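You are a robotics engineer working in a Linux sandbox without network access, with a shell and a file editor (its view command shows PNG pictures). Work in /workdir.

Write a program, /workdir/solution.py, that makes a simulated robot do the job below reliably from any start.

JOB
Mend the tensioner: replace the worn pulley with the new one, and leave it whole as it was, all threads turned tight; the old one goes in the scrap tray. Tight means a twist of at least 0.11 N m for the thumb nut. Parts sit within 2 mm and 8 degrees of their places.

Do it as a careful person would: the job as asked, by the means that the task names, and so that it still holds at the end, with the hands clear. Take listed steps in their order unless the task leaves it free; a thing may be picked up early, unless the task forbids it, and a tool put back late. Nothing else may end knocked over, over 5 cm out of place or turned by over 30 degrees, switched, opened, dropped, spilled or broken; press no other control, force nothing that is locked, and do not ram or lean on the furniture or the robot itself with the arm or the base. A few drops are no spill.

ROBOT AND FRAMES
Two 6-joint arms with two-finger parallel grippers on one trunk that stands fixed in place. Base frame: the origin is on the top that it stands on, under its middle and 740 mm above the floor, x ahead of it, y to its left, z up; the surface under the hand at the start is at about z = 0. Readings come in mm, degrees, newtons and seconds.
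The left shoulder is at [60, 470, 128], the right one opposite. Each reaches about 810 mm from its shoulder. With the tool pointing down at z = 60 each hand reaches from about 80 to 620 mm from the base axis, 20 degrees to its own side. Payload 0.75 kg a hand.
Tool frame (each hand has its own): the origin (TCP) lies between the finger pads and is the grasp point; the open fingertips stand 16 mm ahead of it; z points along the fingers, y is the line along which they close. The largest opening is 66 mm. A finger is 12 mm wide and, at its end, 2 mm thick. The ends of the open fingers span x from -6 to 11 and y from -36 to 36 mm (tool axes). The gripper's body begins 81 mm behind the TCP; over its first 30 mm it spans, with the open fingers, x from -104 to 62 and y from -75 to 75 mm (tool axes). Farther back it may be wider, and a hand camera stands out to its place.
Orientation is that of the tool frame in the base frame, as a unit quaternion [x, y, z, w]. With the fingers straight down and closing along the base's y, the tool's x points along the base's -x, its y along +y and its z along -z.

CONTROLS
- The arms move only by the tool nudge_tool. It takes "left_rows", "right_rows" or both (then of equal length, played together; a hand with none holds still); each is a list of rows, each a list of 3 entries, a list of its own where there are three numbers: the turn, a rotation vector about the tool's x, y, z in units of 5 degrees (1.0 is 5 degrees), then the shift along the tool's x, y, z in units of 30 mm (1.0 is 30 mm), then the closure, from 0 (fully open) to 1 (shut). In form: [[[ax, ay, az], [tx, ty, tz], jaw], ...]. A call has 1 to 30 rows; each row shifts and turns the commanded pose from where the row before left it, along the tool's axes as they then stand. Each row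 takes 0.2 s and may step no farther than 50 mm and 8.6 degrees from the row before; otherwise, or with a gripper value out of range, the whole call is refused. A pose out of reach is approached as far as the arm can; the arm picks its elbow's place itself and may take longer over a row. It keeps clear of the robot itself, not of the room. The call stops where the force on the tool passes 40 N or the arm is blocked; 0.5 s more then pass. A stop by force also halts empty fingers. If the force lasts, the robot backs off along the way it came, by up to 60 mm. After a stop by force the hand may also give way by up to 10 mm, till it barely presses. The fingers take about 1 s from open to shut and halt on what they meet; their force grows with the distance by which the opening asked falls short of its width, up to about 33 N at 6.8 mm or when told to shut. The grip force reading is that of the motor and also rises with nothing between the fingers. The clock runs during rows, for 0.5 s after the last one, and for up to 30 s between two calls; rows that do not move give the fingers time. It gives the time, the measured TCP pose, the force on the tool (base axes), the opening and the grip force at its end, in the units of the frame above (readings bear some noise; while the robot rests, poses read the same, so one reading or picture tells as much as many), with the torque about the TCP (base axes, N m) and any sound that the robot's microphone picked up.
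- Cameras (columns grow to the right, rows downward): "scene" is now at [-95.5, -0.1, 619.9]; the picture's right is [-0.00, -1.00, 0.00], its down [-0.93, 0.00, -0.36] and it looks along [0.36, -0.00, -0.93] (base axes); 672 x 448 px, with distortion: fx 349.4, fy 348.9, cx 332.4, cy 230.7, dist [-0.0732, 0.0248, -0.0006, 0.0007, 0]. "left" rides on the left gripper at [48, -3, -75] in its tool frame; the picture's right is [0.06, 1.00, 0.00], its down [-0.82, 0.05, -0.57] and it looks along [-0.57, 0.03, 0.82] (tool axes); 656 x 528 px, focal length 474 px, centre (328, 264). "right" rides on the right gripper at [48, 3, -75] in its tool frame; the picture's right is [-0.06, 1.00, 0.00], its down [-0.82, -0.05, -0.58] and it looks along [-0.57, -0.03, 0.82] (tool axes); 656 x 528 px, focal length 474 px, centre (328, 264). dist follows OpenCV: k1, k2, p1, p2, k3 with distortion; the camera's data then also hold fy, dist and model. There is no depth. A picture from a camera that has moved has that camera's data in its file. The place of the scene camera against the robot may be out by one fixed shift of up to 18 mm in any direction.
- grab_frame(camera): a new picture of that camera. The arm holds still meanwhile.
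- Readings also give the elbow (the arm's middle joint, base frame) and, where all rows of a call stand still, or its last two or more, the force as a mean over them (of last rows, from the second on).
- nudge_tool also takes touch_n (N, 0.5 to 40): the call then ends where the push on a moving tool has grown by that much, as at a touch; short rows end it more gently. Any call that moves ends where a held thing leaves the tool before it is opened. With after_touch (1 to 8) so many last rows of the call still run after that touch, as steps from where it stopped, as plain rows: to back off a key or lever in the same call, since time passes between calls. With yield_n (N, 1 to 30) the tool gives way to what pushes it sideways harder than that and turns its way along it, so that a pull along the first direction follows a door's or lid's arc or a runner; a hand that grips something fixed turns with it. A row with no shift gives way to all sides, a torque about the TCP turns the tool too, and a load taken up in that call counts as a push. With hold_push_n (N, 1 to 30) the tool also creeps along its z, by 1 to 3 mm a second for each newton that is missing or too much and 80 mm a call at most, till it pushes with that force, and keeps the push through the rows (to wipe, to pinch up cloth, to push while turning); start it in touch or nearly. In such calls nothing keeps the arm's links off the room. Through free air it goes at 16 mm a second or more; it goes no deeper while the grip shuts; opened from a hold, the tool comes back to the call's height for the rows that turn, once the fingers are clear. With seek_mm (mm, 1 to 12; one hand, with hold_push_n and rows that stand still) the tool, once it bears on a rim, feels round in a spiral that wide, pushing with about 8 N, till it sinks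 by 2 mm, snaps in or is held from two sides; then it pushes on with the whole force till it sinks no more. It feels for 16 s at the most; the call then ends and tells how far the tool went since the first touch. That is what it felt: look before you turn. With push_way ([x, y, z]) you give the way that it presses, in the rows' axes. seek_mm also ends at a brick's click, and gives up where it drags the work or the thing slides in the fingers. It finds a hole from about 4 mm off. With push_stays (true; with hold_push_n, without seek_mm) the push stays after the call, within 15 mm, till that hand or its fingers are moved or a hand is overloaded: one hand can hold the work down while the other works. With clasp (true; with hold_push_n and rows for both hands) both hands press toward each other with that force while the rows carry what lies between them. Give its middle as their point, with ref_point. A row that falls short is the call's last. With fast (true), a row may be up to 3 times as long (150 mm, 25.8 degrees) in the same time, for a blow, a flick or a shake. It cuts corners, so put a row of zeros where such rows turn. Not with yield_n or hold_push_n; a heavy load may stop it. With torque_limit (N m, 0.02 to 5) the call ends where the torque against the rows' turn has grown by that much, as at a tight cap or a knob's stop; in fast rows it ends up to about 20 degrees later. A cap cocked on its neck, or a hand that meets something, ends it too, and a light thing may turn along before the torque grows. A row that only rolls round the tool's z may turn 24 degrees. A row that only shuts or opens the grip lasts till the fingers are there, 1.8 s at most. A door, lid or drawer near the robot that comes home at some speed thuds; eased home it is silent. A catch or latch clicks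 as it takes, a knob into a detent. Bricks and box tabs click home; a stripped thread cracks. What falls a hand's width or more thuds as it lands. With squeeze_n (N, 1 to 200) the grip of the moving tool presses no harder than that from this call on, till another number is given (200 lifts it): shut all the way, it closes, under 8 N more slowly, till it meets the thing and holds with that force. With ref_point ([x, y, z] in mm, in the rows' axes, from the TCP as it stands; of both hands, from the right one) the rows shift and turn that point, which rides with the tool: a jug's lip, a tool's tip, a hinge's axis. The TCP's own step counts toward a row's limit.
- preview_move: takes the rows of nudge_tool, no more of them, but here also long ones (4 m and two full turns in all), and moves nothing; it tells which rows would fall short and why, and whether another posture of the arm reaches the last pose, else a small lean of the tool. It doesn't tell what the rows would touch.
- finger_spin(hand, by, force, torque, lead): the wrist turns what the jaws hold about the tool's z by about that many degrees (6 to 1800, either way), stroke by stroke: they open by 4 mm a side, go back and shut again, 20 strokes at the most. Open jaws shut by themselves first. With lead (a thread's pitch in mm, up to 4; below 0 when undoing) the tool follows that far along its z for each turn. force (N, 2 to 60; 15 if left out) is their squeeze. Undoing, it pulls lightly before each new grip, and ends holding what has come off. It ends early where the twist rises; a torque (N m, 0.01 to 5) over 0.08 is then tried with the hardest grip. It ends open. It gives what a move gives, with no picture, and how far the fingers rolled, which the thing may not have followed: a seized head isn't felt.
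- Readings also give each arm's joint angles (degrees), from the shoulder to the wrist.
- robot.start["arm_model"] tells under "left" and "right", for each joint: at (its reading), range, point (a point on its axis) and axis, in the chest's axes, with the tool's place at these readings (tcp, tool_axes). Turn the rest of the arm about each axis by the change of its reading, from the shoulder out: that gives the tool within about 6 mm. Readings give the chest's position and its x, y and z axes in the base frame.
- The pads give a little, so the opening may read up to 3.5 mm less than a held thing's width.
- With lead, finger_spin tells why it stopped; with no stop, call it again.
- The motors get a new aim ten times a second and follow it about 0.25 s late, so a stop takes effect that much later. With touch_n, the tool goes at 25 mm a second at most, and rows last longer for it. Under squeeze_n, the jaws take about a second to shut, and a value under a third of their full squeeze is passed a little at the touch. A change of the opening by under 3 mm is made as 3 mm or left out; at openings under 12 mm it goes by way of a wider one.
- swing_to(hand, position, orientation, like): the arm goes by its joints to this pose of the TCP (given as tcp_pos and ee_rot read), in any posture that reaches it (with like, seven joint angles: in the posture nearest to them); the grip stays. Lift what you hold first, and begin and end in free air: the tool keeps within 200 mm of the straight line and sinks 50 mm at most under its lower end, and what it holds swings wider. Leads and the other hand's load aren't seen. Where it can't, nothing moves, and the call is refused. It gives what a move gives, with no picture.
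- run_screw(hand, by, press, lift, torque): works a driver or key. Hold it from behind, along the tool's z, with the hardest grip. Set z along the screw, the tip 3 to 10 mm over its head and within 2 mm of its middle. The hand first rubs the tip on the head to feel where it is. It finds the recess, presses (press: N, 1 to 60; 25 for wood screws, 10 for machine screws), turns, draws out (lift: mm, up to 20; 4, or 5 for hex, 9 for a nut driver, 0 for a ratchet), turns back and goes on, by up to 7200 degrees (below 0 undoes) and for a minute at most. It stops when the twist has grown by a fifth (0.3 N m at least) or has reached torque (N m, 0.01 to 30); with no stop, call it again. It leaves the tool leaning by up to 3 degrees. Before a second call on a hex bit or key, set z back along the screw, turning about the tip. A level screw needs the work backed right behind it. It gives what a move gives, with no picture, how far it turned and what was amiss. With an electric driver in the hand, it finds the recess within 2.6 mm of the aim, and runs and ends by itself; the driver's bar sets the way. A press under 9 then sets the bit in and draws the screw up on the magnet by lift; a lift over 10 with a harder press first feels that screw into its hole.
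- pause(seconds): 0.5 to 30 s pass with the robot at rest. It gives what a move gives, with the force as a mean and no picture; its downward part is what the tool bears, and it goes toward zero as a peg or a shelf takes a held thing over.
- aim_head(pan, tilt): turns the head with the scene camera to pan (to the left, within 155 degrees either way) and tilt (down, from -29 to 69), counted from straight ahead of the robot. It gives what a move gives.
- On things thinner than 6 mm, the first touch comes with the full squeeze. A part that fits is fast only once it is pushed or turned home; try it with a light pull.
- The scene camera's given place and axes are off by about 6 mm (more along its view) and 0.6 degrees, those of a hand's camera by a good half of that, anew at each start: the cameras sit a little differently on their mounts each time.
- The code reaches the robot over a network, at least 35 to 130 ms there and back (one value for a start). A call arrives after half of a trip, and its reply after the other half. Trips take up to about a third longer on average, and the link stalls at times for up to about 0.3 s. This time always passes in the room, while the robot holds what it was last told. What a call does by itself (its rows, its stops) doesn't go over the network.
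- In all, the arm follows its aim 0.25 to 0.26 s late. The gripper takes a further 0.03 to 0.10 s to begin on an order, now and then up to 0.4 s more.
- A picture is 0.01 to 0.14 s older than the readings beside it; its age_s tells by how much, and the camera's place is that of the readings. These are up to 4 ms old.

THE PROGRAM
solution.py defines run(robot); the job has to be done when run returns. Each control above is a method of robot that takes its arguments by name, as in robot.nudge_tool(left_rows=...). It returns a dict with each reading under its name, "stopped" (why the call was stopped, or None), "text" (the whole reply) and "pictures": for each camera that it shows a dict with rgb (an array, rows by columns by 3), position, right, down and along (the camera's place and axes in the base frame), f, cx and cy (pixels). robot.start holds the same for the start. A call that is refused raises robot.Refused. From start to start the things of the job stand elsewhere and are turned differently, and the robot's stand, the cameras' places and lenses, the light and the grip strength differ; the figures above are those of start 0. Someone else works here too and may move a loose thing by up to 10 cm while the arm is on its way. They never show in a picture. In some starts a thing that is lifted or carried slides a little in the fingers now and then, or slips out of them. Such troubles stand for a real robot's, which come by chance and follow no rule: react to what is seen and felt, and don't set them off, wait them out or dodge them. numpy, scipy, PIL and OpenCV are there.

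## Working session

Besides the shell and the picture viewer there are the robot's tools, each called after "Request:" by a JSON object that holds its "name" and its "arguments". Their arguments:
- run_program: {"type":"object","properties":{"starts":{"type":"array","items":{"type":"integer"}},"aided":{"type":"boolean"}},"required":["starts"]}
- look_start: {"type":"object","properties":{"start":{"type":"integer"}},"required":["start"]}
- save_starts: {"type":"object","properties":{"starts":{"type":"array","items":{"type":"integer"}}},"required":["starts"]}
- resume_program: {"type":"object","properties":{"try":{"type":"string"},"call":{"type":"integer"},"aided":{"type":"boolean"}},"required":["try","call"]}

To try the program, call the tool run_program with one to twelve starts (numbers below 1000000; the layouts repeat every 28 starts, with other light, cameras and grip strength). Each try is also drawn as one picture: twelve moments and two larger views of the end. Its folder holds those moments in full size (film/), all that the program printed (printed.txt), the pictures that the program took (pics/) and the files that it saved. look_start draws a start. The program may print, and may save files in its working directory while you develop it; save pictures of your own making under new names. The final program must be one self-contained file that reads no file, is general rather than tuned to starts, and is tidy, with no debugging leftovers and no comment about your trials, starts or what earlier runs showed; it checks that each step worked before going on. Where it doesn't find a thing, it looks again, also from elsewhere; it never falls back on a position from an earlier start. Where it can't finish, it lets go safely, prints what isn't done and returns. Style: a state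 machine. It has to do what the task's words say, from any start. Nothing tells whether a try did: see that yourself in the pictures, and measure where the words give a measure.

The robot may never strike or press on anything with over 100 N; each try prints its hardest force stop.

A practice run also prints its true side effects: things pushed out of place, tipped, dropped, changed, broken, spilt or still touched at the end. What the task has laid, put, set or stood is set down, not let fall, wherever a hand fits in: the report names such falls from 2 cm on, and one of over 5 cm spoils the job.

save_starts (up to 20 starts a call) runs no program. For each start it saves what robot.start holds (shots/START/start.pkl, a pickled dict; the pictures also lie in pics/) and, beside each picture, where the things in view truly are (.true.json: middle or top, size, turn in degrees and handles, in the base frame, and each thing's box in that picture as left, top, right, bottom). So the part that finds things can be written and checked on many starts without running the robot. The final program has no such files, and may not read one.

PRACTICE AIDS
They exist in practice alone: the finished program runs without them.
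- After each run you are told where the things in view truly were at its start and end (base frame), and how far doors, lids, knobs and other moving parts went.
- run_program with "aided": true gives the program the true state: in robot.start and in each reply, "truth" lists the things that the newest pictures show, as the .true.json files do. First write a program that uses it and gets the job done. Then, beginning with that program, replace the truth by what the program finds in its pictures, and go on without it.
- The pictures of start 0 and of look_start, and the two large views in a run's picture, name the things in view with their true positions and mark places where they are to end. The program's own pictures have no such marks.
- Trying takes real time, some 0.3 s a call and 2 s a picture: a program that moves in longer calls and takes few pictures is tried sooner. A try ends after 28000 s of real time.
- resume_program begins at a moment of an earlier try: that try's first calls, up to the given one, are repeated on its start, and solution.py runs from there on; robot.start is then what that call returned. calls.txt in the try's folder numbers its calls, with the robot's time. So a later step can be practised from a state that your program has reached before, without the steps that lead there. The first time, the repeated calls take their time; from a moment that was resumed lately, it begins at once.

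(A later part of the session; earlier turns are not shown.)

```bash
cd /workdir/dev; cat src/d_scene.py src/e_arm.py
```

```text
# ----------------------------------------------------------- scene camera

class Overview:
    """The table from above, drawn from one picture of the scene camera."""

    CELL = 2.0
    CORNER = np.array([-80.0, -480.0])
    CELLS = (260, 480)

    def __init__(self, picture):
        self.picture = picture
        self.grid = self.CORNER + self.CELL * np.indices(self.CELLS).transpose(1, 2, 0)
        self.rgb = cv2.GaussianBlur(picture["rgb"].astype(np.float32), (0, 0), 0.7)
        self.table = np.zeros(3)
        middle = slab(120, 330, 120, 0)(self.grid) < 0
        self.table = np.nanmedian(self.tones(0)[:, middle], axis=1)

    def tones(self, height):
        """Red over green, green over blue and brightness at that height, as logs against the table's."""
        picture = self.picture
        axes = np.c_[picture["right"], picture["down"], picture["along"]]
        local = (np.dstack([self.grid, np.full(self.CELLS, height)]) - picture["position"]) @ axes
        ray = local[..., :2] / local[..., 2:]
        square = (ray ** 2).sum(-1, keepdims=True)
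        k1, k2 = picture.get("dist", (0, 0))[:2]
        spots = (ray * (1 + k1 * square + k2 * square ** 2) * [picture["f"], picture.get("fy", picture["f"])]
                 + [picture["cx"], picture["cy"]] - 0.5)
        logs = np.log(sample(self.rgb, spots) + 6)
        logs[((spots < 0) | (spots > self.rgb.shape[1::-1])).any(-1)] = np.nan
        red, green, blue = logs.transpose(2, 0, 1)
        return np.array([red - green, green - blue, (red + green) / 2]) - self.table[:, None, None]

    def coloured(self, colour, height):
        redness, yellowness, light = self.tones(height)
        return {"green": (redness < -0.19) & (yellowness > -0.33),
                "blue": (redness < -0.3) & (yellowness < -0.55),
                "yellow": (yellowness > 0.5) & (redness < 0.25),
                "red": (redness > 0.6) & (yellowness < 0.35),
                "table": (abs(redness) < 0.09) & (abs(redness + yellowness) < 0.15) & (light > -0.8)}[colour]

    def rectangle(self, colour, height, long, short):
        """Pose of the rectangle of that colour and size that has table around it, or None."""
        mask = cv2.morphologyEx(self.coloured(colour, height).astype(np.uint8), cv2.MORPH_OPEN, np.ones((3, 3)))
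        evidence = mask.astype(np.float32) - self.coloured("table", height)
        offsets = np.dstack([*(np.indices((111, 111)) - 55) * self.CELL, np.zeros((111, 111))])
        outline, best = slab(long / 2, short / 2), (0.85, None)
        for yaw in range(0, 180, 6):
            distance = outline(offsets @ turn([0, 0, yaw]))
            inside, border = distance < 0, (distance > 4) & (distance < 14)
            scores = cv2.filter2D(evidence, -1, inside / inside.sum() - border / border.sum())
            if scores.max() > best[0]:
                best = (scores.max(), upright((*self.grid.reshape(-1, 2)[scores.argmax()], 0), yaw))
        if best[1] is None:
            return None
        points = self.within(best[1], mask > 0, long / 2 + 14, short / 2 + 14)
        if len(points) * self.CELL ** 2 < 0.15 * long * short:
            return None
        middle, _, yaw = cv2.minAreaRect(points[:, :2].astype(np.float32))
        return best[1] @ upright((*middle, 0), np.clip(wrap(yaw, 90), -6, 6))

    def within(self, frame, mask, half_x, half_y):
        """The masked cells near the frame's origin, in its axes."""
        local = apply(inverse(frame), np.c_[self.grid[mask], np.zeros(mask.sum())])
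        return local[slab(half_x, half_y)(local) < 0]

    def tensioner(self, last=None):
        """Its pose, with x toward the one red pulley, or the way it last pointed."""
        frame = self.rectangle("green", 16, 170, 84)
        if frame is None:
            return None
        if last is not None:
            return frame @ upright((0, 0, 0), 180 * (frame[:, 0] @ last[:, 0] < 0))
        red = self.within(frame, self.coloured("red", 46), 80, 40)
        return frame @ upright((0, 0, 0), 180 * (red[:, 0].mean() < 0)) if len(red) > 40 else None

    def board(self):
        return self.rectangle("blue", 6, 110, 110)

    def tray(self):
        return self.rectangle("yellow", 16, 130, 100)

    def taken(self, ignored=(), margin=0):
        """The cells that are not bare table, save for those of the ignored bodies."""
        mask = ~self.coloured("table", 0)
        for body in ignored:
            local = apply(inverse(body.frame), np.dstack([self.grid, np.zeros(self.CELLS)]))
            mask &= body.shape.footprint(local) > margin
        return cv2.morphologyEx(mask.astype(np.uint8), cv2.MORPH_OPEN, np.ones((3, 3)))

    def bulky(self, ignored):
        """The cells at and beside large things, which may be tall."""
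        mask = cv2.morphologyEx(self.taken(ignored, 25), cv2.MORPH_CLOSE, np.ones((11, 11)))
        return cv2.dilate(cv2.erode(mask, np.ones((17, 17))), np.ones((17, 51)))

    def strays(self, known):
        """The places of small things other than the known bodies."""
        _, _, stats, middles = cv2.connectedComponentsWithStats(self.taken(known, 8))
        areas = stats[:, cv2.CC_STAT_AREA] * self.CELL ** 2
        return self.CORNER + self.CELL * middles[(areas > 120) & (areas < 5000), ::-1]

    def depth_in(self, mask):
        """A function that tells how far inside the mask points lie."""
        depth = cv2.distanceTransform(mask, cv2.DIST_L2, 5) * self.CELL
        return lambda points: sample(depth, ((points[..., :2] - self.CORNER) / self.CELL)[..., ::-1])


# ------------------------------------------------------------------- arms

class Trouble(Exception):
    """A step did not work out."""


JOINTS = [0, 1, 3, 4, 5, 6]
TIP = shift(z=16)
LEAN_BACK = 28.0    # the upper arm leans back no farther, so that the elbow stays over the table
NEAREST = 225.0     # an upright hand can come that near to its shoulder
FARTHEST = 540.0    # and go that far from it


class Chain:
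    """An arm's kinematics as its motors tell them, out to the middle of the fingertips."""

    def __init__(self, start, side):
        model = start["arm_model"][side]
        chest = pose(np.transpose(start["chest axes"]), start["chest position"])
        axes = np.array(model["axis"])[JOINTS] @ chest[:3, :3].T
        self.axes = axes / np.linalg.norm(axes, axis=1, keepdims=True)
        self.points = apply(chest, model["point"])[JOINTS]
        self.zero = np.array(model["at"])[JOINTS]
        self.limits = np.array(model["range"], float)[JOINTS].T + [[5, 5, 14, 5, 5, 20], [-20] * 6]
        self.limits[0, 1] = -LEAN_BACK
        self.tip = chest @ pose(turn(turn_of(np.transpose(model["tool_axes"]))), model["tcp"]) @ TIP

    def linearised(self, joints):
        """The tip's pose, and its twist for each degree of each joint."""
        frame, axes, points = np.eye(4), [], []
        for axis, point, angle in zip(self.axes, self.points, joints - self.zero):
            axes.append(frame[:3, :3] @ axis)
            points.append(apply(frame, point))
            rotation = turn(axis * angle)
            frame = frame @ pose(rotation, point - rotation @ point)
        frame = frame @ self.tip
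        return frame, np.c_[np.radians(np.cross(axes, frame[:3, 3] - points)), axes].T

    def forward(self, joints):
        return self.linearised(joints)[0]

    def tool(self, joints):
        return self.forward(joints) @ inverse(TIP)

    def solve(self, target, joints):
        for _ in range(60):
            frame, slopes = self.linearised(joints)
            step = np.linalg.lstsq(slopes, twist_between(frame, target), rcond=None)[0]
            joints = joints + step * min(1, 20 / (abs(step).max() + 1e-9))
            if abs(step).max() < 0.01:
                return joints
        raise Trouble("a pose is out of reach")


class Calibration:
    """Kalman filter over what lies between an arm's readings and its fingertips' true pose.

    Its state: six joint offsets, the base's shift, the hand's twist, and the
    slide and turn on the table of the thing that the hand camera measures against.
    """

    SPREAD = np.array([1.2, 0.7, 0.7, 3.5, 2, 2, 12, 12, 3, 0.7, 0.7, 1, 0.3, 0.3, 0.3, 2, 2, 0.7])

    def __init__(self, chain):
        self.chain = chain
        self.state = np.zeros(18)
        self.covariance = np.diag(self.SPREAD ** 2)

    def forward(self, joints, state=None):
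        state = self.state if state is None else state
        return shift(*state[6:9]) @ self.chain.forward(joints + state[:6]) @ nudged(np.eye(4), state[9:15])

    def solve(self, target, joints):
        target = shift(*-self.state[6:9]) @ target @ inverse(nudged(np.eye(4), self.state[9:15]))
        return self.chain.solve(target, joints + self.state[:6]) - self.state[:6]

    def doubt_anchor(self, slide, yaw):
        self.covariance[15:, 15:] += np.diag([slide, slide, yaw]) ** 2

    def update(self, joints, measured, spread, anchor):
        """Takes in a hand pose measured against the anchor; returns the anchor's corrected pose."""
        def moved(state):
            return nudged(anchor, np.r_[state[15:17], 0, 0, 0, state[17]])

        def miss(state):
            return twist_between(self.forward(joints, state), moved(state) @ inverse(anchor) @ measured)

        noise = np.diag(spread ** 2 + np.repeat([0.3, 0.12], 3) ** 2)
        state = self.state
        for _ in range(2):
            here = miss(state)
            slopes = np.transpose([(here - miss(state + step)) / 0.01 for step in 0.01 * np.eye(18)])
            gain = self.covariance @ slopes.T @ np.linalg.inv(slopes @ self.covariance @ slopes.T + noise)
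            state = self.state + gain @ (here + slopes @ (state - self.state))
        self.covariance = self.covariance - gain @ slopes @ self.covariance + np.diag((0.01 * self.SPREAD) ** 2)
        self.state = np.r_[state[:15], 0, 0, 0]
        return moved(state)


class Slack:
    """How far each soft joint rests from its aim: by sag, by friction against its last motion, and by drift."""

    FRICTION = np.array([0.15, 0.4, 0.23, 0.15, 0.18, 0.18])
    SCATTER = np.array([0.1, 0.16, 0.2, 0.13, 0.19, 0.2])

    def __init__(self):
        self.drift = np.zeros(6)

    def aim(self, joints, ways=0):
        """The aim that stops joints there if they come that way, or leaves them at rest."""
        upper, fore = np.sin(np.radians([joints[1], joints[1] + joints[2]]))
        sag = np.array([0, upper + 0.96 * fore, 0.31 * fore, 0, 0.06, 0])
        return joints + self.drift - sag + (self.FRICTION + 0.53 * abs(sag)) * ways

    def learn(self, aim, joints, ways):
        self.drift += 0.25 * abs(ways) * np.clip(aim - self.aim(joints, ways), -0.7, 0.7)


class Arm:
    """One arm.  Its frame is the fingertips' true pose, as well as that is known."""

    WIDEST = 66.0

    def __init__(self, robot, side):
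        self.robot, self.side = robot, side
        self.chain = Chain(robot.start, side)
        self.calibration, self.slack = Calibration(self.chain), Slack()
        self.held = self.grip = self.aim = None
        self.jaw = 0.0
        self.resting = self.calibrated = self.sure = False
        self.read(robot.start)
        camera = robot.start["pictures"][side]
        axes = turn(turn_of(np.c_[camera["right"], camera["down"], camera["along"]]))
        self.mount = inverse(self.frame) @ pose(axes, camera["position"])

    def read(self, reply):
        reading = {key[len(self.side) + 1:]: value for key, value in reply.items() if key.startswith(self.side)}
        tip = pose(Rotation.from_quat(reading["ee_rot"]).as_matrix(), reading["tcp_pos"]) @ TIP
        self.joints = self.chain.solve(tip, np.array(reading["joint angles"])[JOINTS])
        self.opening, self.force = reading["opening"], np.array(reading["force"])
        self.torque = -float(tip[:3, 2] @ reading["moment"])
        self.place(self.calibration.forward(self.joints))

    def place(self, frame):
        self.frame = frame
        if self.held:
            self.held.frame = frame @ self.grip

    def call(self, control, **arguments):
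        try:
            reply = getattr(self.robot, control)(**arguments)
        except self.robot.Refused as refusal:
            raise Trouble(f"{control} was refused: {refusal}") from refusal
        if self.side + "_tcp_pos" in reply:
            self.read(reply)
        return reply

    def view(self, masked=True):
        picture = self.call("grab_frame", camera=self.side)["pictures"][self.side]
        return View(picture, self.frame, self.mount, self.opening if masked else None)

    @property
    def shoulder(self):
        return self.chain.points[1] + self.calibration.state[6:9]

    def bearing_to(self, place):
        return bearing(place[:2] - self.shoulder[:2])

    def distance_to(self, place):
        return length(place[:2] - self.shoulder[:2])

    def within_reach(self, place, nearest=NEAREST, farthest=FARTHEST):
        distance = self.distance_to(place)
        return place + (np.clip(distance, nearest, farthest) - distance) * heading(self.bearing_to(place))

    def relax(self):
        """Sets the aim anew to where the arm is: stops move it, and rows let it drift."""
        self.slack = Slack()
        self.aim = self.slack.aim(self.joints)
        target = self.chain.tool(self.aim)
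        try:
            self.call("swing_to", hand=self.side, position=target[:3, 3].tolist(),
                      orientation=Rotation.from_matrix(target[:3, :3]).as_quat().tolist(),
                      like=np.insert(self.aim, 2, 0).tolist())
        except Trouble:
            self.aim = self.joints

    def rows(self, aims, split=True):
        rows, last = [], self.chain.tool(self.aim)
        for aim in aims:
            twist = twist_between(last, self.chain.tool(aim))
            count = 1 + split * int(max(length(twist[:3]) / 48, length(twist[3:]) / 8.4))
            for _ in range(count):
                step = inverse(last) @ nudged(last, twist / count)
                rows.append([(turn_of(step[:3, :3]) / 5).tolist(), (step[:3, 3] / 30).tolist(), self.jaw])
                last = last @ step
        return rows

    def send(self, aims, **options):
        rows, self.aim = self.rows(aims), aims[-1]
        for first in range(0, len(rows), 30):
            stopped = self.call("nudge_tool", **{self.side + "_rows": rows[first:first + 30]}, **options)["stopped"]
            if stopped:
                self.relax()
                raise Trouble(f"the {self.side} arm stopped: {stopped}")

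    def reaches(self, *targets):
        """Whether the arm can take these poses, clear of the robot and of its joints' ends."""
        try:
            aims = [self.posture(target) for target in targets]
        except Trouble:
            return False
        if np.any(aims < self.chain.limits[0]) or np.any(aims > self.chain.limits[1]):
            return False
        reply = self.call("preview_move", **{self.side + "_rows": self.rows(aims, split=False)})
        return "fall short" not in reply["text"]

    def posture(self, target):
        waist, roll = np.sign(self.chain.axes[[0, 5], 2]) * [self.bearing_to(target[:3, 3]), self.roll(target)]
        return self.calibration.solve(target, np.array([waist, 10, 90, 0, 80, roll]))

    def roll(self, frame):
        return wrap(bearing(frame[:, 1]) - 90 - self.bearing_to(frame[:3, 3]))

    def move(self, *targets, pace=22.0, free=True):
        """Goes through the poses in straight lines that skirt the shoulder, at up to pace mm a row.

        Each joint's aim leads by its friction.  A free move also tells how great that is.
        """
        last, path = self.frame, [self.joints]
        remainder = self.calibration.solve(last, self.joints) - self.joints
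        for target in targets:
            twist = twist_between(last, target)
            if length(twist) < 0.5 and target is not targets[-1]:
                continue
            roll = self.roll(target) - self.roll(last) + self.bearing_to(target[:, 3]) - self.bearing_to(last[:, 3])
            lean = turn_of(last[:3, :3].T @ turn([0, 0, -roll]) @ target[:3, :3])
            count = 2 + int(1.5 * max(length(twist[:3]) / pace, np.hypot(roll, length(lean)) / 8))
            nearest = min(NEAREST, self.distance_to(last[:, 3]), self.distance_to(target[:, 3]))
            for part in np.arange(1, count + 1) / count:
                part = part * part * (3 - 2 * part)
                rotation = turn([0, 0, part * roll]) @ last[:3, :3] @ turn(part * lean)
                place = self.within_reach(last[:3, 3] + part * twist[:3], nearest, np.inf)
                path.append(self.calibration.solve(pose(rotation, place), path[-1]) - remainder)
            last = target
        ways, turning, aims = np.zeros(6), self.joints, []
        for joints in path[1:]:
            going = (abs(joints - turning) > 0.06) | ((joints - turning) * ways > 0)
            ways, turning = np.where(going, np.sign(joints - turning), ways), np.where(going, joints, turning)
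            aims.append(self.slack.aim(joints, ways))
        self.resting = False
        self.send(aims + aims[-1:])
        if free:
            if abs(self.joints - path[-1]).max() > 3:
                self.relax()
                raise Trouble(f"the {self.side} arm fell short")
            lately = (path[-1] - path[max(0, len(path) - 6)]) * ways > 0.25
            self.slack.learn(self.aim, self.joints, ways * lately)

    @property
    def slopes(self):
        return self.chain.linearised(self.joints + self.calibration.state[:6])[1]

    def trim(self, twist, weights):
        """Makes a small twist with as few joints as pay, since each joint that moves adds scatter."""
        slopes, wanted = weights @ self.slopes, weights @ twist
        best = (np.inf, None)
        for choice in range(1, 64):
            used = (choice >> np.arange(6) & 1).astype(bool)
            step = np.zeros(6)
            step[used] = np.linalg.lstsq(slopes[:, used], wanted, rcond=None)[0]
            cost = ((slopes @ step - wanted) ** 2).sum() + 0.4 * ((slopes * Slack.SCATTER * used) ** 2).sum()
            if cost < best[0]:
                best = (cost, step)
        ways = np.sign(best[1])
        self.send([self.slack.aim(self.joints + best[1], ways)] * 2)
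        self.slack.learn(self.aim, self.joints, ways)

    def align(self, target, tolerance, drop=0.0, tries=12):
        """Trims until the hand is within the tolerance (three shifts, three turns); tells whether it had to.

        With a drop, it stays that far above the target, on the arc that touch_down takes.
        """
        arc = self.slopes[:, 1] / self.slopes[2, 1]
        weights = np.eye(6)
        weights[:2, 2] = -arc[:2] * bool(drop)
        weights /= np.array(tolerance)[:, None]
        point = self.grip if self.held else np.eye(4)
        for attempt in range(tries + 1):
            twist = twist_between(self.frame @ point, target @ point) + drop * arc
            if length(weights @ twist) < (1 + 0.06 * attempt if attempt < tries else 4):
                return attempt > 0
            if length(twist[:3]) > 9 or abs(self.aim - Slack().aim(self.joints))[:5].max() > 2.1:
                break
            self.trim(twist, weights)
        raise Trouble(f"the {self.side} hand does not get into place")

    def touch_down(self, depth, gap=2.0):
        """Lowers the hand by its soft shoulder alone; tells whether it came to rest within depth."""
        goal, height, ways = self.joints, self.frame[2, 3], np.eye(6)[1]
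        step = -gap / self.slopes[2, 1]
        while self.frame[2, 3] > height - depth:
            goal, step = goal + (step + 0.22) * ways, 0
            self.send([self.slack.aim(goal, ways)] * 2)
            if goal[1] - self.joints[1] > 0.5:
                return True
        return False

    def set_jaws(self, width, force=200):
        """Opens or shuts the jaws, with no joint pushing either way."""
        neutral = self.slack.aim(self.joints)
        if abs(neutral - self.aim).max() > 0.35:
            self.send([neutral])
        self.widen(width)
        self.call("nudge_tool", **{self.side + "_rows": [[[0, 0, 0], [0, 0, 0], self.jaw]] * 2}, squeeze_n=force)

    def widen(self, width):
        """Sets the opening that the jaws take on during the next move."""
        self.jaw = 1 - min(width / self.WIDEST, 1)

    def spin(self, angle, step=22.0, **options):
        """Rolls the wrist alone, clockwise as seen from the hand; returns why it stopped, if it did."""
        count = int(np.ceil(abs(angle) / step))
        rows = [[[0, 0, part / 5], [0, 0, 0], self.jaw] for part in [angle / count] * count + [0]]
        self.aim = self.aim + np.eye(6)[5] * angle * np.sign(self.chain.axes[5] @ self.chain.tip[:3, 2])
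        stopped = self.call("nudge_tool", **{self.side + "_rows": rows}, **options)["stopped"]
        if stopped:
            self.relax()
        return stopped

    def wring(self, torque, span):
        """Rolls on by small steps until the wrist bears that torque; returns the most that it bore at rest."""
        most = 0.0
        while span > 0 and most < torque:
            step = 4 if max(self.torque, most) > 0.5 * torque else 10
            self.spin(step, step / 2)
            span -= step
            if self.torque > max(0.8 * torque, most):
                readings = []
                for _ in range(4):
                    self.call("pause", seconds=0.5)
                    readings.append(self.torque)
                most = max(most, np.mean(readings))
        return most
```

```bash
cd /workdir/dev; cat src/f_work.py
```

```text
# -------------------------------------------------------- the work in view

CARRY = 88.0        # height of the fingertips on the way across the table


class Missing(Trouble):
    """A thing is not where it was expected."""

    def __init__(self, body):
        super().__init__(f"the {body.name} is not in sight")
        self.body = body


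class Part(Body):
    """A part of the tensioner.  While mounted it stands at its seat, turned by yaw and raised by rise."""

    def __init__(self, name, shape, x, z, mounted=True):
        super().__init__(name, shape)
        self.seat, self.mounted = shift(x, 0, z), mounted
        self.yaw = self.rise = 0.0
        self.threaded = self.tight = shape is NUT
        self.dropped = False


class Workbench:
    """What is known of the things on the table, and how the cameras keep it true."""

    def __init__(self, robot):
        self.left, self.right = self.arms = Arm(robot, "left"), Arm(robot, "right")
        self.base = Body("tensioner", TENSIONER)
        self.board, self.tray = Body("spare part board", BOARD), Body("scrap tray", TRAY)
        self.worn = Part("worn pulley", WORN_PULLEY, -STUD_X, 41)
        self.spare = Part("new pulley", PULLEY, -STUD_X, 41, mounted=False)
        self.cover = Part("bearing cover", COVER, -STUD_X, 49)
        self.plate = Part("side plate", PLATE, 0, 53)
        self.nuts = [Part("first thumb nut", NUT, -STUD_X, 57), Part("second thumb nut", NUT, STUD_X, 57)]
        self.parts = [Part("good pulley", PULLEY, STUD_X, 41), self.worn, self.spare, self.plate, *self.nuts,
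                      self.cover, Part("other bearing cover", COVER, STUD_X, 49)]
        self.scene = self.room = self.overhang = None

    def seat(self, part, rise=None):
        return self.base.frame @ part.seat @ upright((0, 0, part.rise if rise is None else rise), part.yaw)

    def assembly(self):
        """The tensioner and what is mounted on it."""
        mounted = [part for part in self.parts if part.mounted]
        for part in mounted:
            part.frame = self.seat(part)
        return [self.base, *mounted]

    def others(self, body):
        self.assembly()
        return [other for other in (self.base, self.board, self.tray, *self.parts) if other is not body]

    # ---- scene camera

    def overview(self, pan=0, tilt_down=68):
        for arm in self.arms:
            self.rest(arm)
        self.left.call("aim_head", pan=pan, tilt=tilt_down)
        self.left.call("pause", seconds=0.5)
        return Overview(self.left.call("grab_frame", camera="scene")["pictures"]["scene"])

    def map_table(self):
        """Finds the tensioner, the board and the tray, the bare table and the tall things around it."""
        bodies = (self.base, self.board, self.tray)
        for head in ((0, 68), (25, 62), (-25, 62), (0, 55)):
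            scene = self.overview(*head)
            frames = (scene.tensioner(self.base.frame), scene.board(), scene.tray())
            if all(frame is not None for frame in frames):
                break
        for body, frame in zip(bodies, frames):
            if frame is not None and (body.frame is None or length((frame - body.frame)[:2, 3]) > 8):
                body.frame = frame
            if body.frame is None:
                raise Missing(body)
        self.chart(scene)

    def chart(self, scene):
        self.scene = scene
        self.room = scene.depth_in(np.pad(1 - scene.taken()[1:-1, 1:-1], 1))
        self.overhang = scene.depth_in(scene.bulky((self.base, self.board, self.tray)))

    # ---- hand cameras

    def find_fingers(self, arm):
        """Corrects the hand camera's place by the fingers' outline."""
        view = arm.view(masked=False)
        view.frame = np.eye(4)
        fingers = Body("fingers", finger_shape(arm.opening), np.eye(4))
        view.frame = inverse(view.search([fingers], 12, lifts=np.arange(-12, 13, 1.5), step=1))
        view.fit([fingers], {view: [3, 3, 3, 0.3, 0.3, 0.3]})
        if view.support(fingers)[0] > 0.6:
            arm.mount = view.camera
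            return True
        return False

    def calibrate(self, arm):
        """Learns the arm's errors from several views of the tensioner."""
        for turned in (-40, 80, None):
            if self.find_fingers(arm):
                break
            if turned is None:
                raise Trouble(f"the {arm.side} camera does not show the fingers clearly")
            arm.move(arm.frame @ upright((0, 0, 0), turned))
        ahead = arm.bearing_to(self.base.place)
        for turned, height, doubt in ((0, 140, 40), (50, 115, 12), (-50, 115, 12), (0, 100, 12)):
            middle = arm.within_reach(self.base.place)
            target = downward(middle + [0, 0, height] - 15 * heading(ahead + turned), ahead + turned)
            if not turned or arm.reaches(target):
                arm.move(target, pace=35)
                self.sight(arm, doubt, steady=True)
        arm.calibrated = True

    def view_from(self, arm):
        """A new picture.  It also shows how a held part lies between the fingers."""
        view, part = arm.view(), arm.held
        if not part:
            return view
        if arm.opening < 0.7 * part.shape.width:
            raise Trouble(f"the {part.name} slipped out of the fingers")
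        view.frame, fits = np.eye(4), []
        spread = [2, 1, 1.5, 1.5, 4, 3 if part.shape.period else 0]
        for pitch in (None, 0, -15, 15, -30, 30):
            part.frame = nudged(arm.grip, np.eye(6)[4] * (pitch or 0))
            if pitch is not None:
                part.frame = view.search([part], 8, lifts=(-4, 0, 4), step=1) @ part.frame
            view.fit([part], {part: spread})
            fits.append((view.support(part)[0], part.frame))
            if fits[-1][0] > 0.72:
                break
        share, grip = max(fits, key=lambda fit: fit[0])
        if share > 0.45:
            arm.grip = grip
        arm.sure = share > 0.45
        view.frame = arm.frame
        arm.place(arm.frame)
        return view

    def sight(self, arm, doubt=3, steady=False):
        """Measures the hand against the tensioner, which is sought within doubt and then farther."""
        view, bodies = self.view_from(arm), self.assembly()
        held = [arm.held] if arm.held else []
        for reach in (reach for reach in (3, 12, 40) if reach >= doubt):
            view.frame = arm.frame
            self.assembly()
            if reach > 12:
                view.frame = inverse(view.search(bodies[:3], reach, (-6, 0, 6), (-12, 0, 12), 4, held)) @ view.frame
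            if reach > 3:
                view.frame = inverse(view.search(bodies, 9, (-3, 0, 3), (-5, 0, 5), 1.5, held)) @ view.frame
            loose = {part: [0.2, 0.2, 0.5 if part.shape is NUT else 0.15, 0.2, 0.2, 4 if part.shape.period else 0]
                     for part in bodies[1:]}
            loose[view] = np.repeat([reach / 2, reach / 5], 3)
            spread = view.fit(bodies, loose, held, (12, 8, 5, 3, 2.5) if reach > 3 else (7, 4, 2.5))[view]
            shares, counts = np.transpose([view.support(body, bodies + held) for body in bodies])
            if shares @ counts > max(0.65 * counts.sum(), 40) and (shares[0] > 0.68 or counts[0] < 30):
                break
        else:
            raise Missing(self.base)
        for part, share, count in list(zip(bodies, shares, counts))[1:]:
            if part.shape.period == 60 and share < 0.55 and count > 60:
                part.frame = view.search([part], 0, range(-30, 30, 2), others=bodies + held) @ part.frame
            part.yaw = bearing((inverse(self.base.frame) @ part.frame)[:, 0])
        surprise = twist_between(arm.frame, view.frame)
        if not steady:
            arm.calibration.doubt_anchor(length(surprise[:2]) ** 2, 2 * surprise[5] ** 2)
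        relative = inverse(self.base.frame) @ view.frame
        self.base.frame = arm.calibration.update(arm.joints, view.frame, spread, self.base.frame)
        view.frame = self.base.frame @ relative
        arm.place(view.frame)
        self.assembly()
        return view

    def gauge(self, view, part, span):
        """Measures how high a part stands on its stud, within span of what is known; False if it is not there."""
        others, probe = self.others(part), Body(part.name, part.shape, self.seat(part))
        lifts = [lift for lift in np.arange(-span, span + 0.1, 0.5) if part.rise + lift > -1]
        yaws = range(-30, 30, 4) if part.shape.period == 60 else (0,)
        probe.frame = view.search([probe], 0, yaws, lifts, 0.5, others) @ probe.frame
        view.fit([probe], {probe: [0.15, 0.15, 1, 0.5, 0.5, 3 if part.shape.period else 0]}, others, (4, 2.5))
        found = inverse(self.base.frame @ part.seat) @ probe.frame
        if view.support(probe, others)[0] < 0.47 or length(found[:2, 3]) > 1.5:
            return False
        part.frame, part.rise, part.yaw = probe.frame, found[2, 3], bearing(found[:, 0])
        return True

    def locate(self, view, body, reaches=(4, 20, 50)):
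        """Measures a thing that lies about where it was last seen."""
        start, period = body.frame, body.shape.period
        others = [other for other in self.others(body) if other is not self.board]
        for reach in reaches:
            body.frame = start
            yaws = np.arange(-period / 2, period / 2 + 1, 5) if reach > 5 or period < 90 else (0,)
            body.frame = view.search([body], reach, yaws, (0,), min(1 + reach / 15, 3), others) @ start
            play = 0.3 if reach < 5 else 2
            view.fit([body], {body: [3, 3, play, 2 * play, 2 * play, 4 if period else 0]}, others, (10, 7, 4, 2.5))
            share, count = view.support(body, others)
            if share > 0.72 and count > 15 + 0.1 * len(body.shape.points):
                return
        body.frame = start
        raise Missing(body)

    def detect(self, view, second, part, spot):
        """Seeks a part around the spot in two views at once, whatever it lies on and however it leans."""
        post = Body("post", NUT, self.base.frame @ shift(70, 16, 37))
        others = [other for other in self.others(part) if other is not self.board]
        for other in (post, *others):
            if other.shape.width == part.shape.width:
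                view.mask_body(other)
                second.mask_body(other)
        period, start, hand, fits = part.shape.period, part.frame, second.frame, []
        yaws = range(0, 30 if period == 60 else period or 1, 6)
        leans = [(0.3, 0, 0), (8, 0, 0), *((8, 25, way) for way in range(0, 360, 45))]
        for level in (5, 20, 35, 50):
            part.frame = shift(*spot[:2], level)
            flat = view.search([part], 75, yaws, (-5, 0, 5), 3, also=[second]) @ part.frame
            for (play, lean, way), yaw in product(leans, range(0, 60, 10) if period == 60 else [0]):
                part.frame = nudged(flat @ upright((0, 0, 0), yaw), np.r_[0, 0, 0, lean * heading(way)])
                loose = {part: [4, 4, 5, play, play, 4 if period else 0], second: [0.7, 0.7, 0.3, 0, 0, 0.2]}
                view.fit([part], loose, (), (12, 8, 5, 4, 2.5), [second])
                shares, counts = np.transpose([view.support(part, others), second.support(part, others)])
                doubt = play / 100 + tilt(part.frame) / 1000
                fits.append((shares.mean() * (counts.min() > 0.3 * len(part.shape.points)) - doubt, part.frame))
                second.frame = hand
        share, frame = max(fits, key=lambda fit: fit[0])
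        part.frame = frame if share > 0.57 else start
        return share > 0.57

    # ---- room for the hands

    def rest(self, arm):
        if not arm.resting:
            lifted = shift(z=max(0, 130 - arm.frame[2, 3])) @ arm.frame
            arm.move(lifted, downward((290, 430 * np.sign(arm.shoulder[1]), 205), 0), pace=40)
            arm.resting = True

    def travel(self, arm, target):
        """Goes up, across and down."""
        arm.move(*(self.above(frame) for frame in (arm.frame, target)), target, pace=32)

    @staticmethod
    def above(frame):
        return shift(z=max(0, CARRY - frame[2, 3])) @ frame

    def crowding(self, hand, part):
        """How badly the hand, open around the part, would get in the way of other things."""
        gap = min(part.shape.width + 14, Arm.WIDEST) / 2
        fingers = apply(hand, [(x - back * (x < 0) * 0.36, side * (gap + wide * (1.5 + 0.46 * back)), -back)
                               for x in (-1.5, 9) for side in (-1, 1) for wide in (0, 1) for back in range(1, 50, 5)])
        total = max(-1 - fingers[:, 2].min(), 0)
        for body in self.others(part):
            local = apply(inverse(body.frame), fingers)
            for distance, _, top in body.shape.prisms:
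                total += np.maximum(np.minimum(3 - distance(local), top - local[:, 2]), 0).max()
        outline = apply(hand, [(x, side * y, -97) for x, y in ((-112, 26), (-70, 26), (-25, 78), (25, 78), (65, 10))
                               for side in (-1, 1)])
        total += 0.03 * max(-disc(95, -20)(outline).min(), 0) + max(35 - outline[:, 2].min(), 0)
        return total + 0.3 * np.maximum(self.overhang(outline) - 0.6 * (outline[:, 2] - 90), 0).max()

    def best_hand(self, arm, part, hands, costs=0):
        """Index of the pose, among those offered, that has room and is the least awkward."""
        crowded = np.array([self.crowding(hand, part) for hand in hands])
        for index in np.argsort(crowded + [abs(arm.roll(hand)) / 60 for hand in hands] + costs)[:30]:
            if crowded[index] < 25 and arm.reaches(self.above(hands[index]), hands[index]):
                return index
        raise Trouble(f"the {arm.side} hand finds no room for the {part.name}")

    def free_places(self, arm, part):
        """Level poses for the held part on bare table, and what each costs."""
        spots = self.scene.grid[::7, ::7].reshape(-1, 2)
        reach = disc(0, *arm.shoulder[:2])(spots)
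        spots = spots[(reach > NEAREST) & (reach < FARTHEST - 20) & (disc(150)(spots) > 0) & (spots[:, 0] < 300)]
        places = np.array([upright((*spot, 0), arm.bearing_to(spot) + roll)
                           for spot in spots for roll in range(-90, 91, 45)])
        ends = np.array([places[:, :3, 3] + side * max(part.shape.reach - 12, 0) * places[:, :3, 0]
                         for side in (-1, 0, 1)])
        room = self.room(ends)
        for other in self.others(part):
            room = np.minimum(room, other.shape.footprint(apply(inverse(other.frame), ends)))
        room = room.min(0) - part.shape.width / 2
        costs = disc(0, *self.seat(part)[:2, 3])(ends[1]) / 80 + np.maximum(38 - room, 0) / 6
        costs += np.maximum(-disc(NEAREST + 70, *arm.shoulder[:2])(ends[1]), 0) / 70
        best = [k for k in np.argsort(costs) if room[k] > 15][:400]
        turned = upright((0, 0, 0), 90 - bearing(inverse(arm.grip)[:, 1]))
        return places[best] @ turned, costs[best]
```

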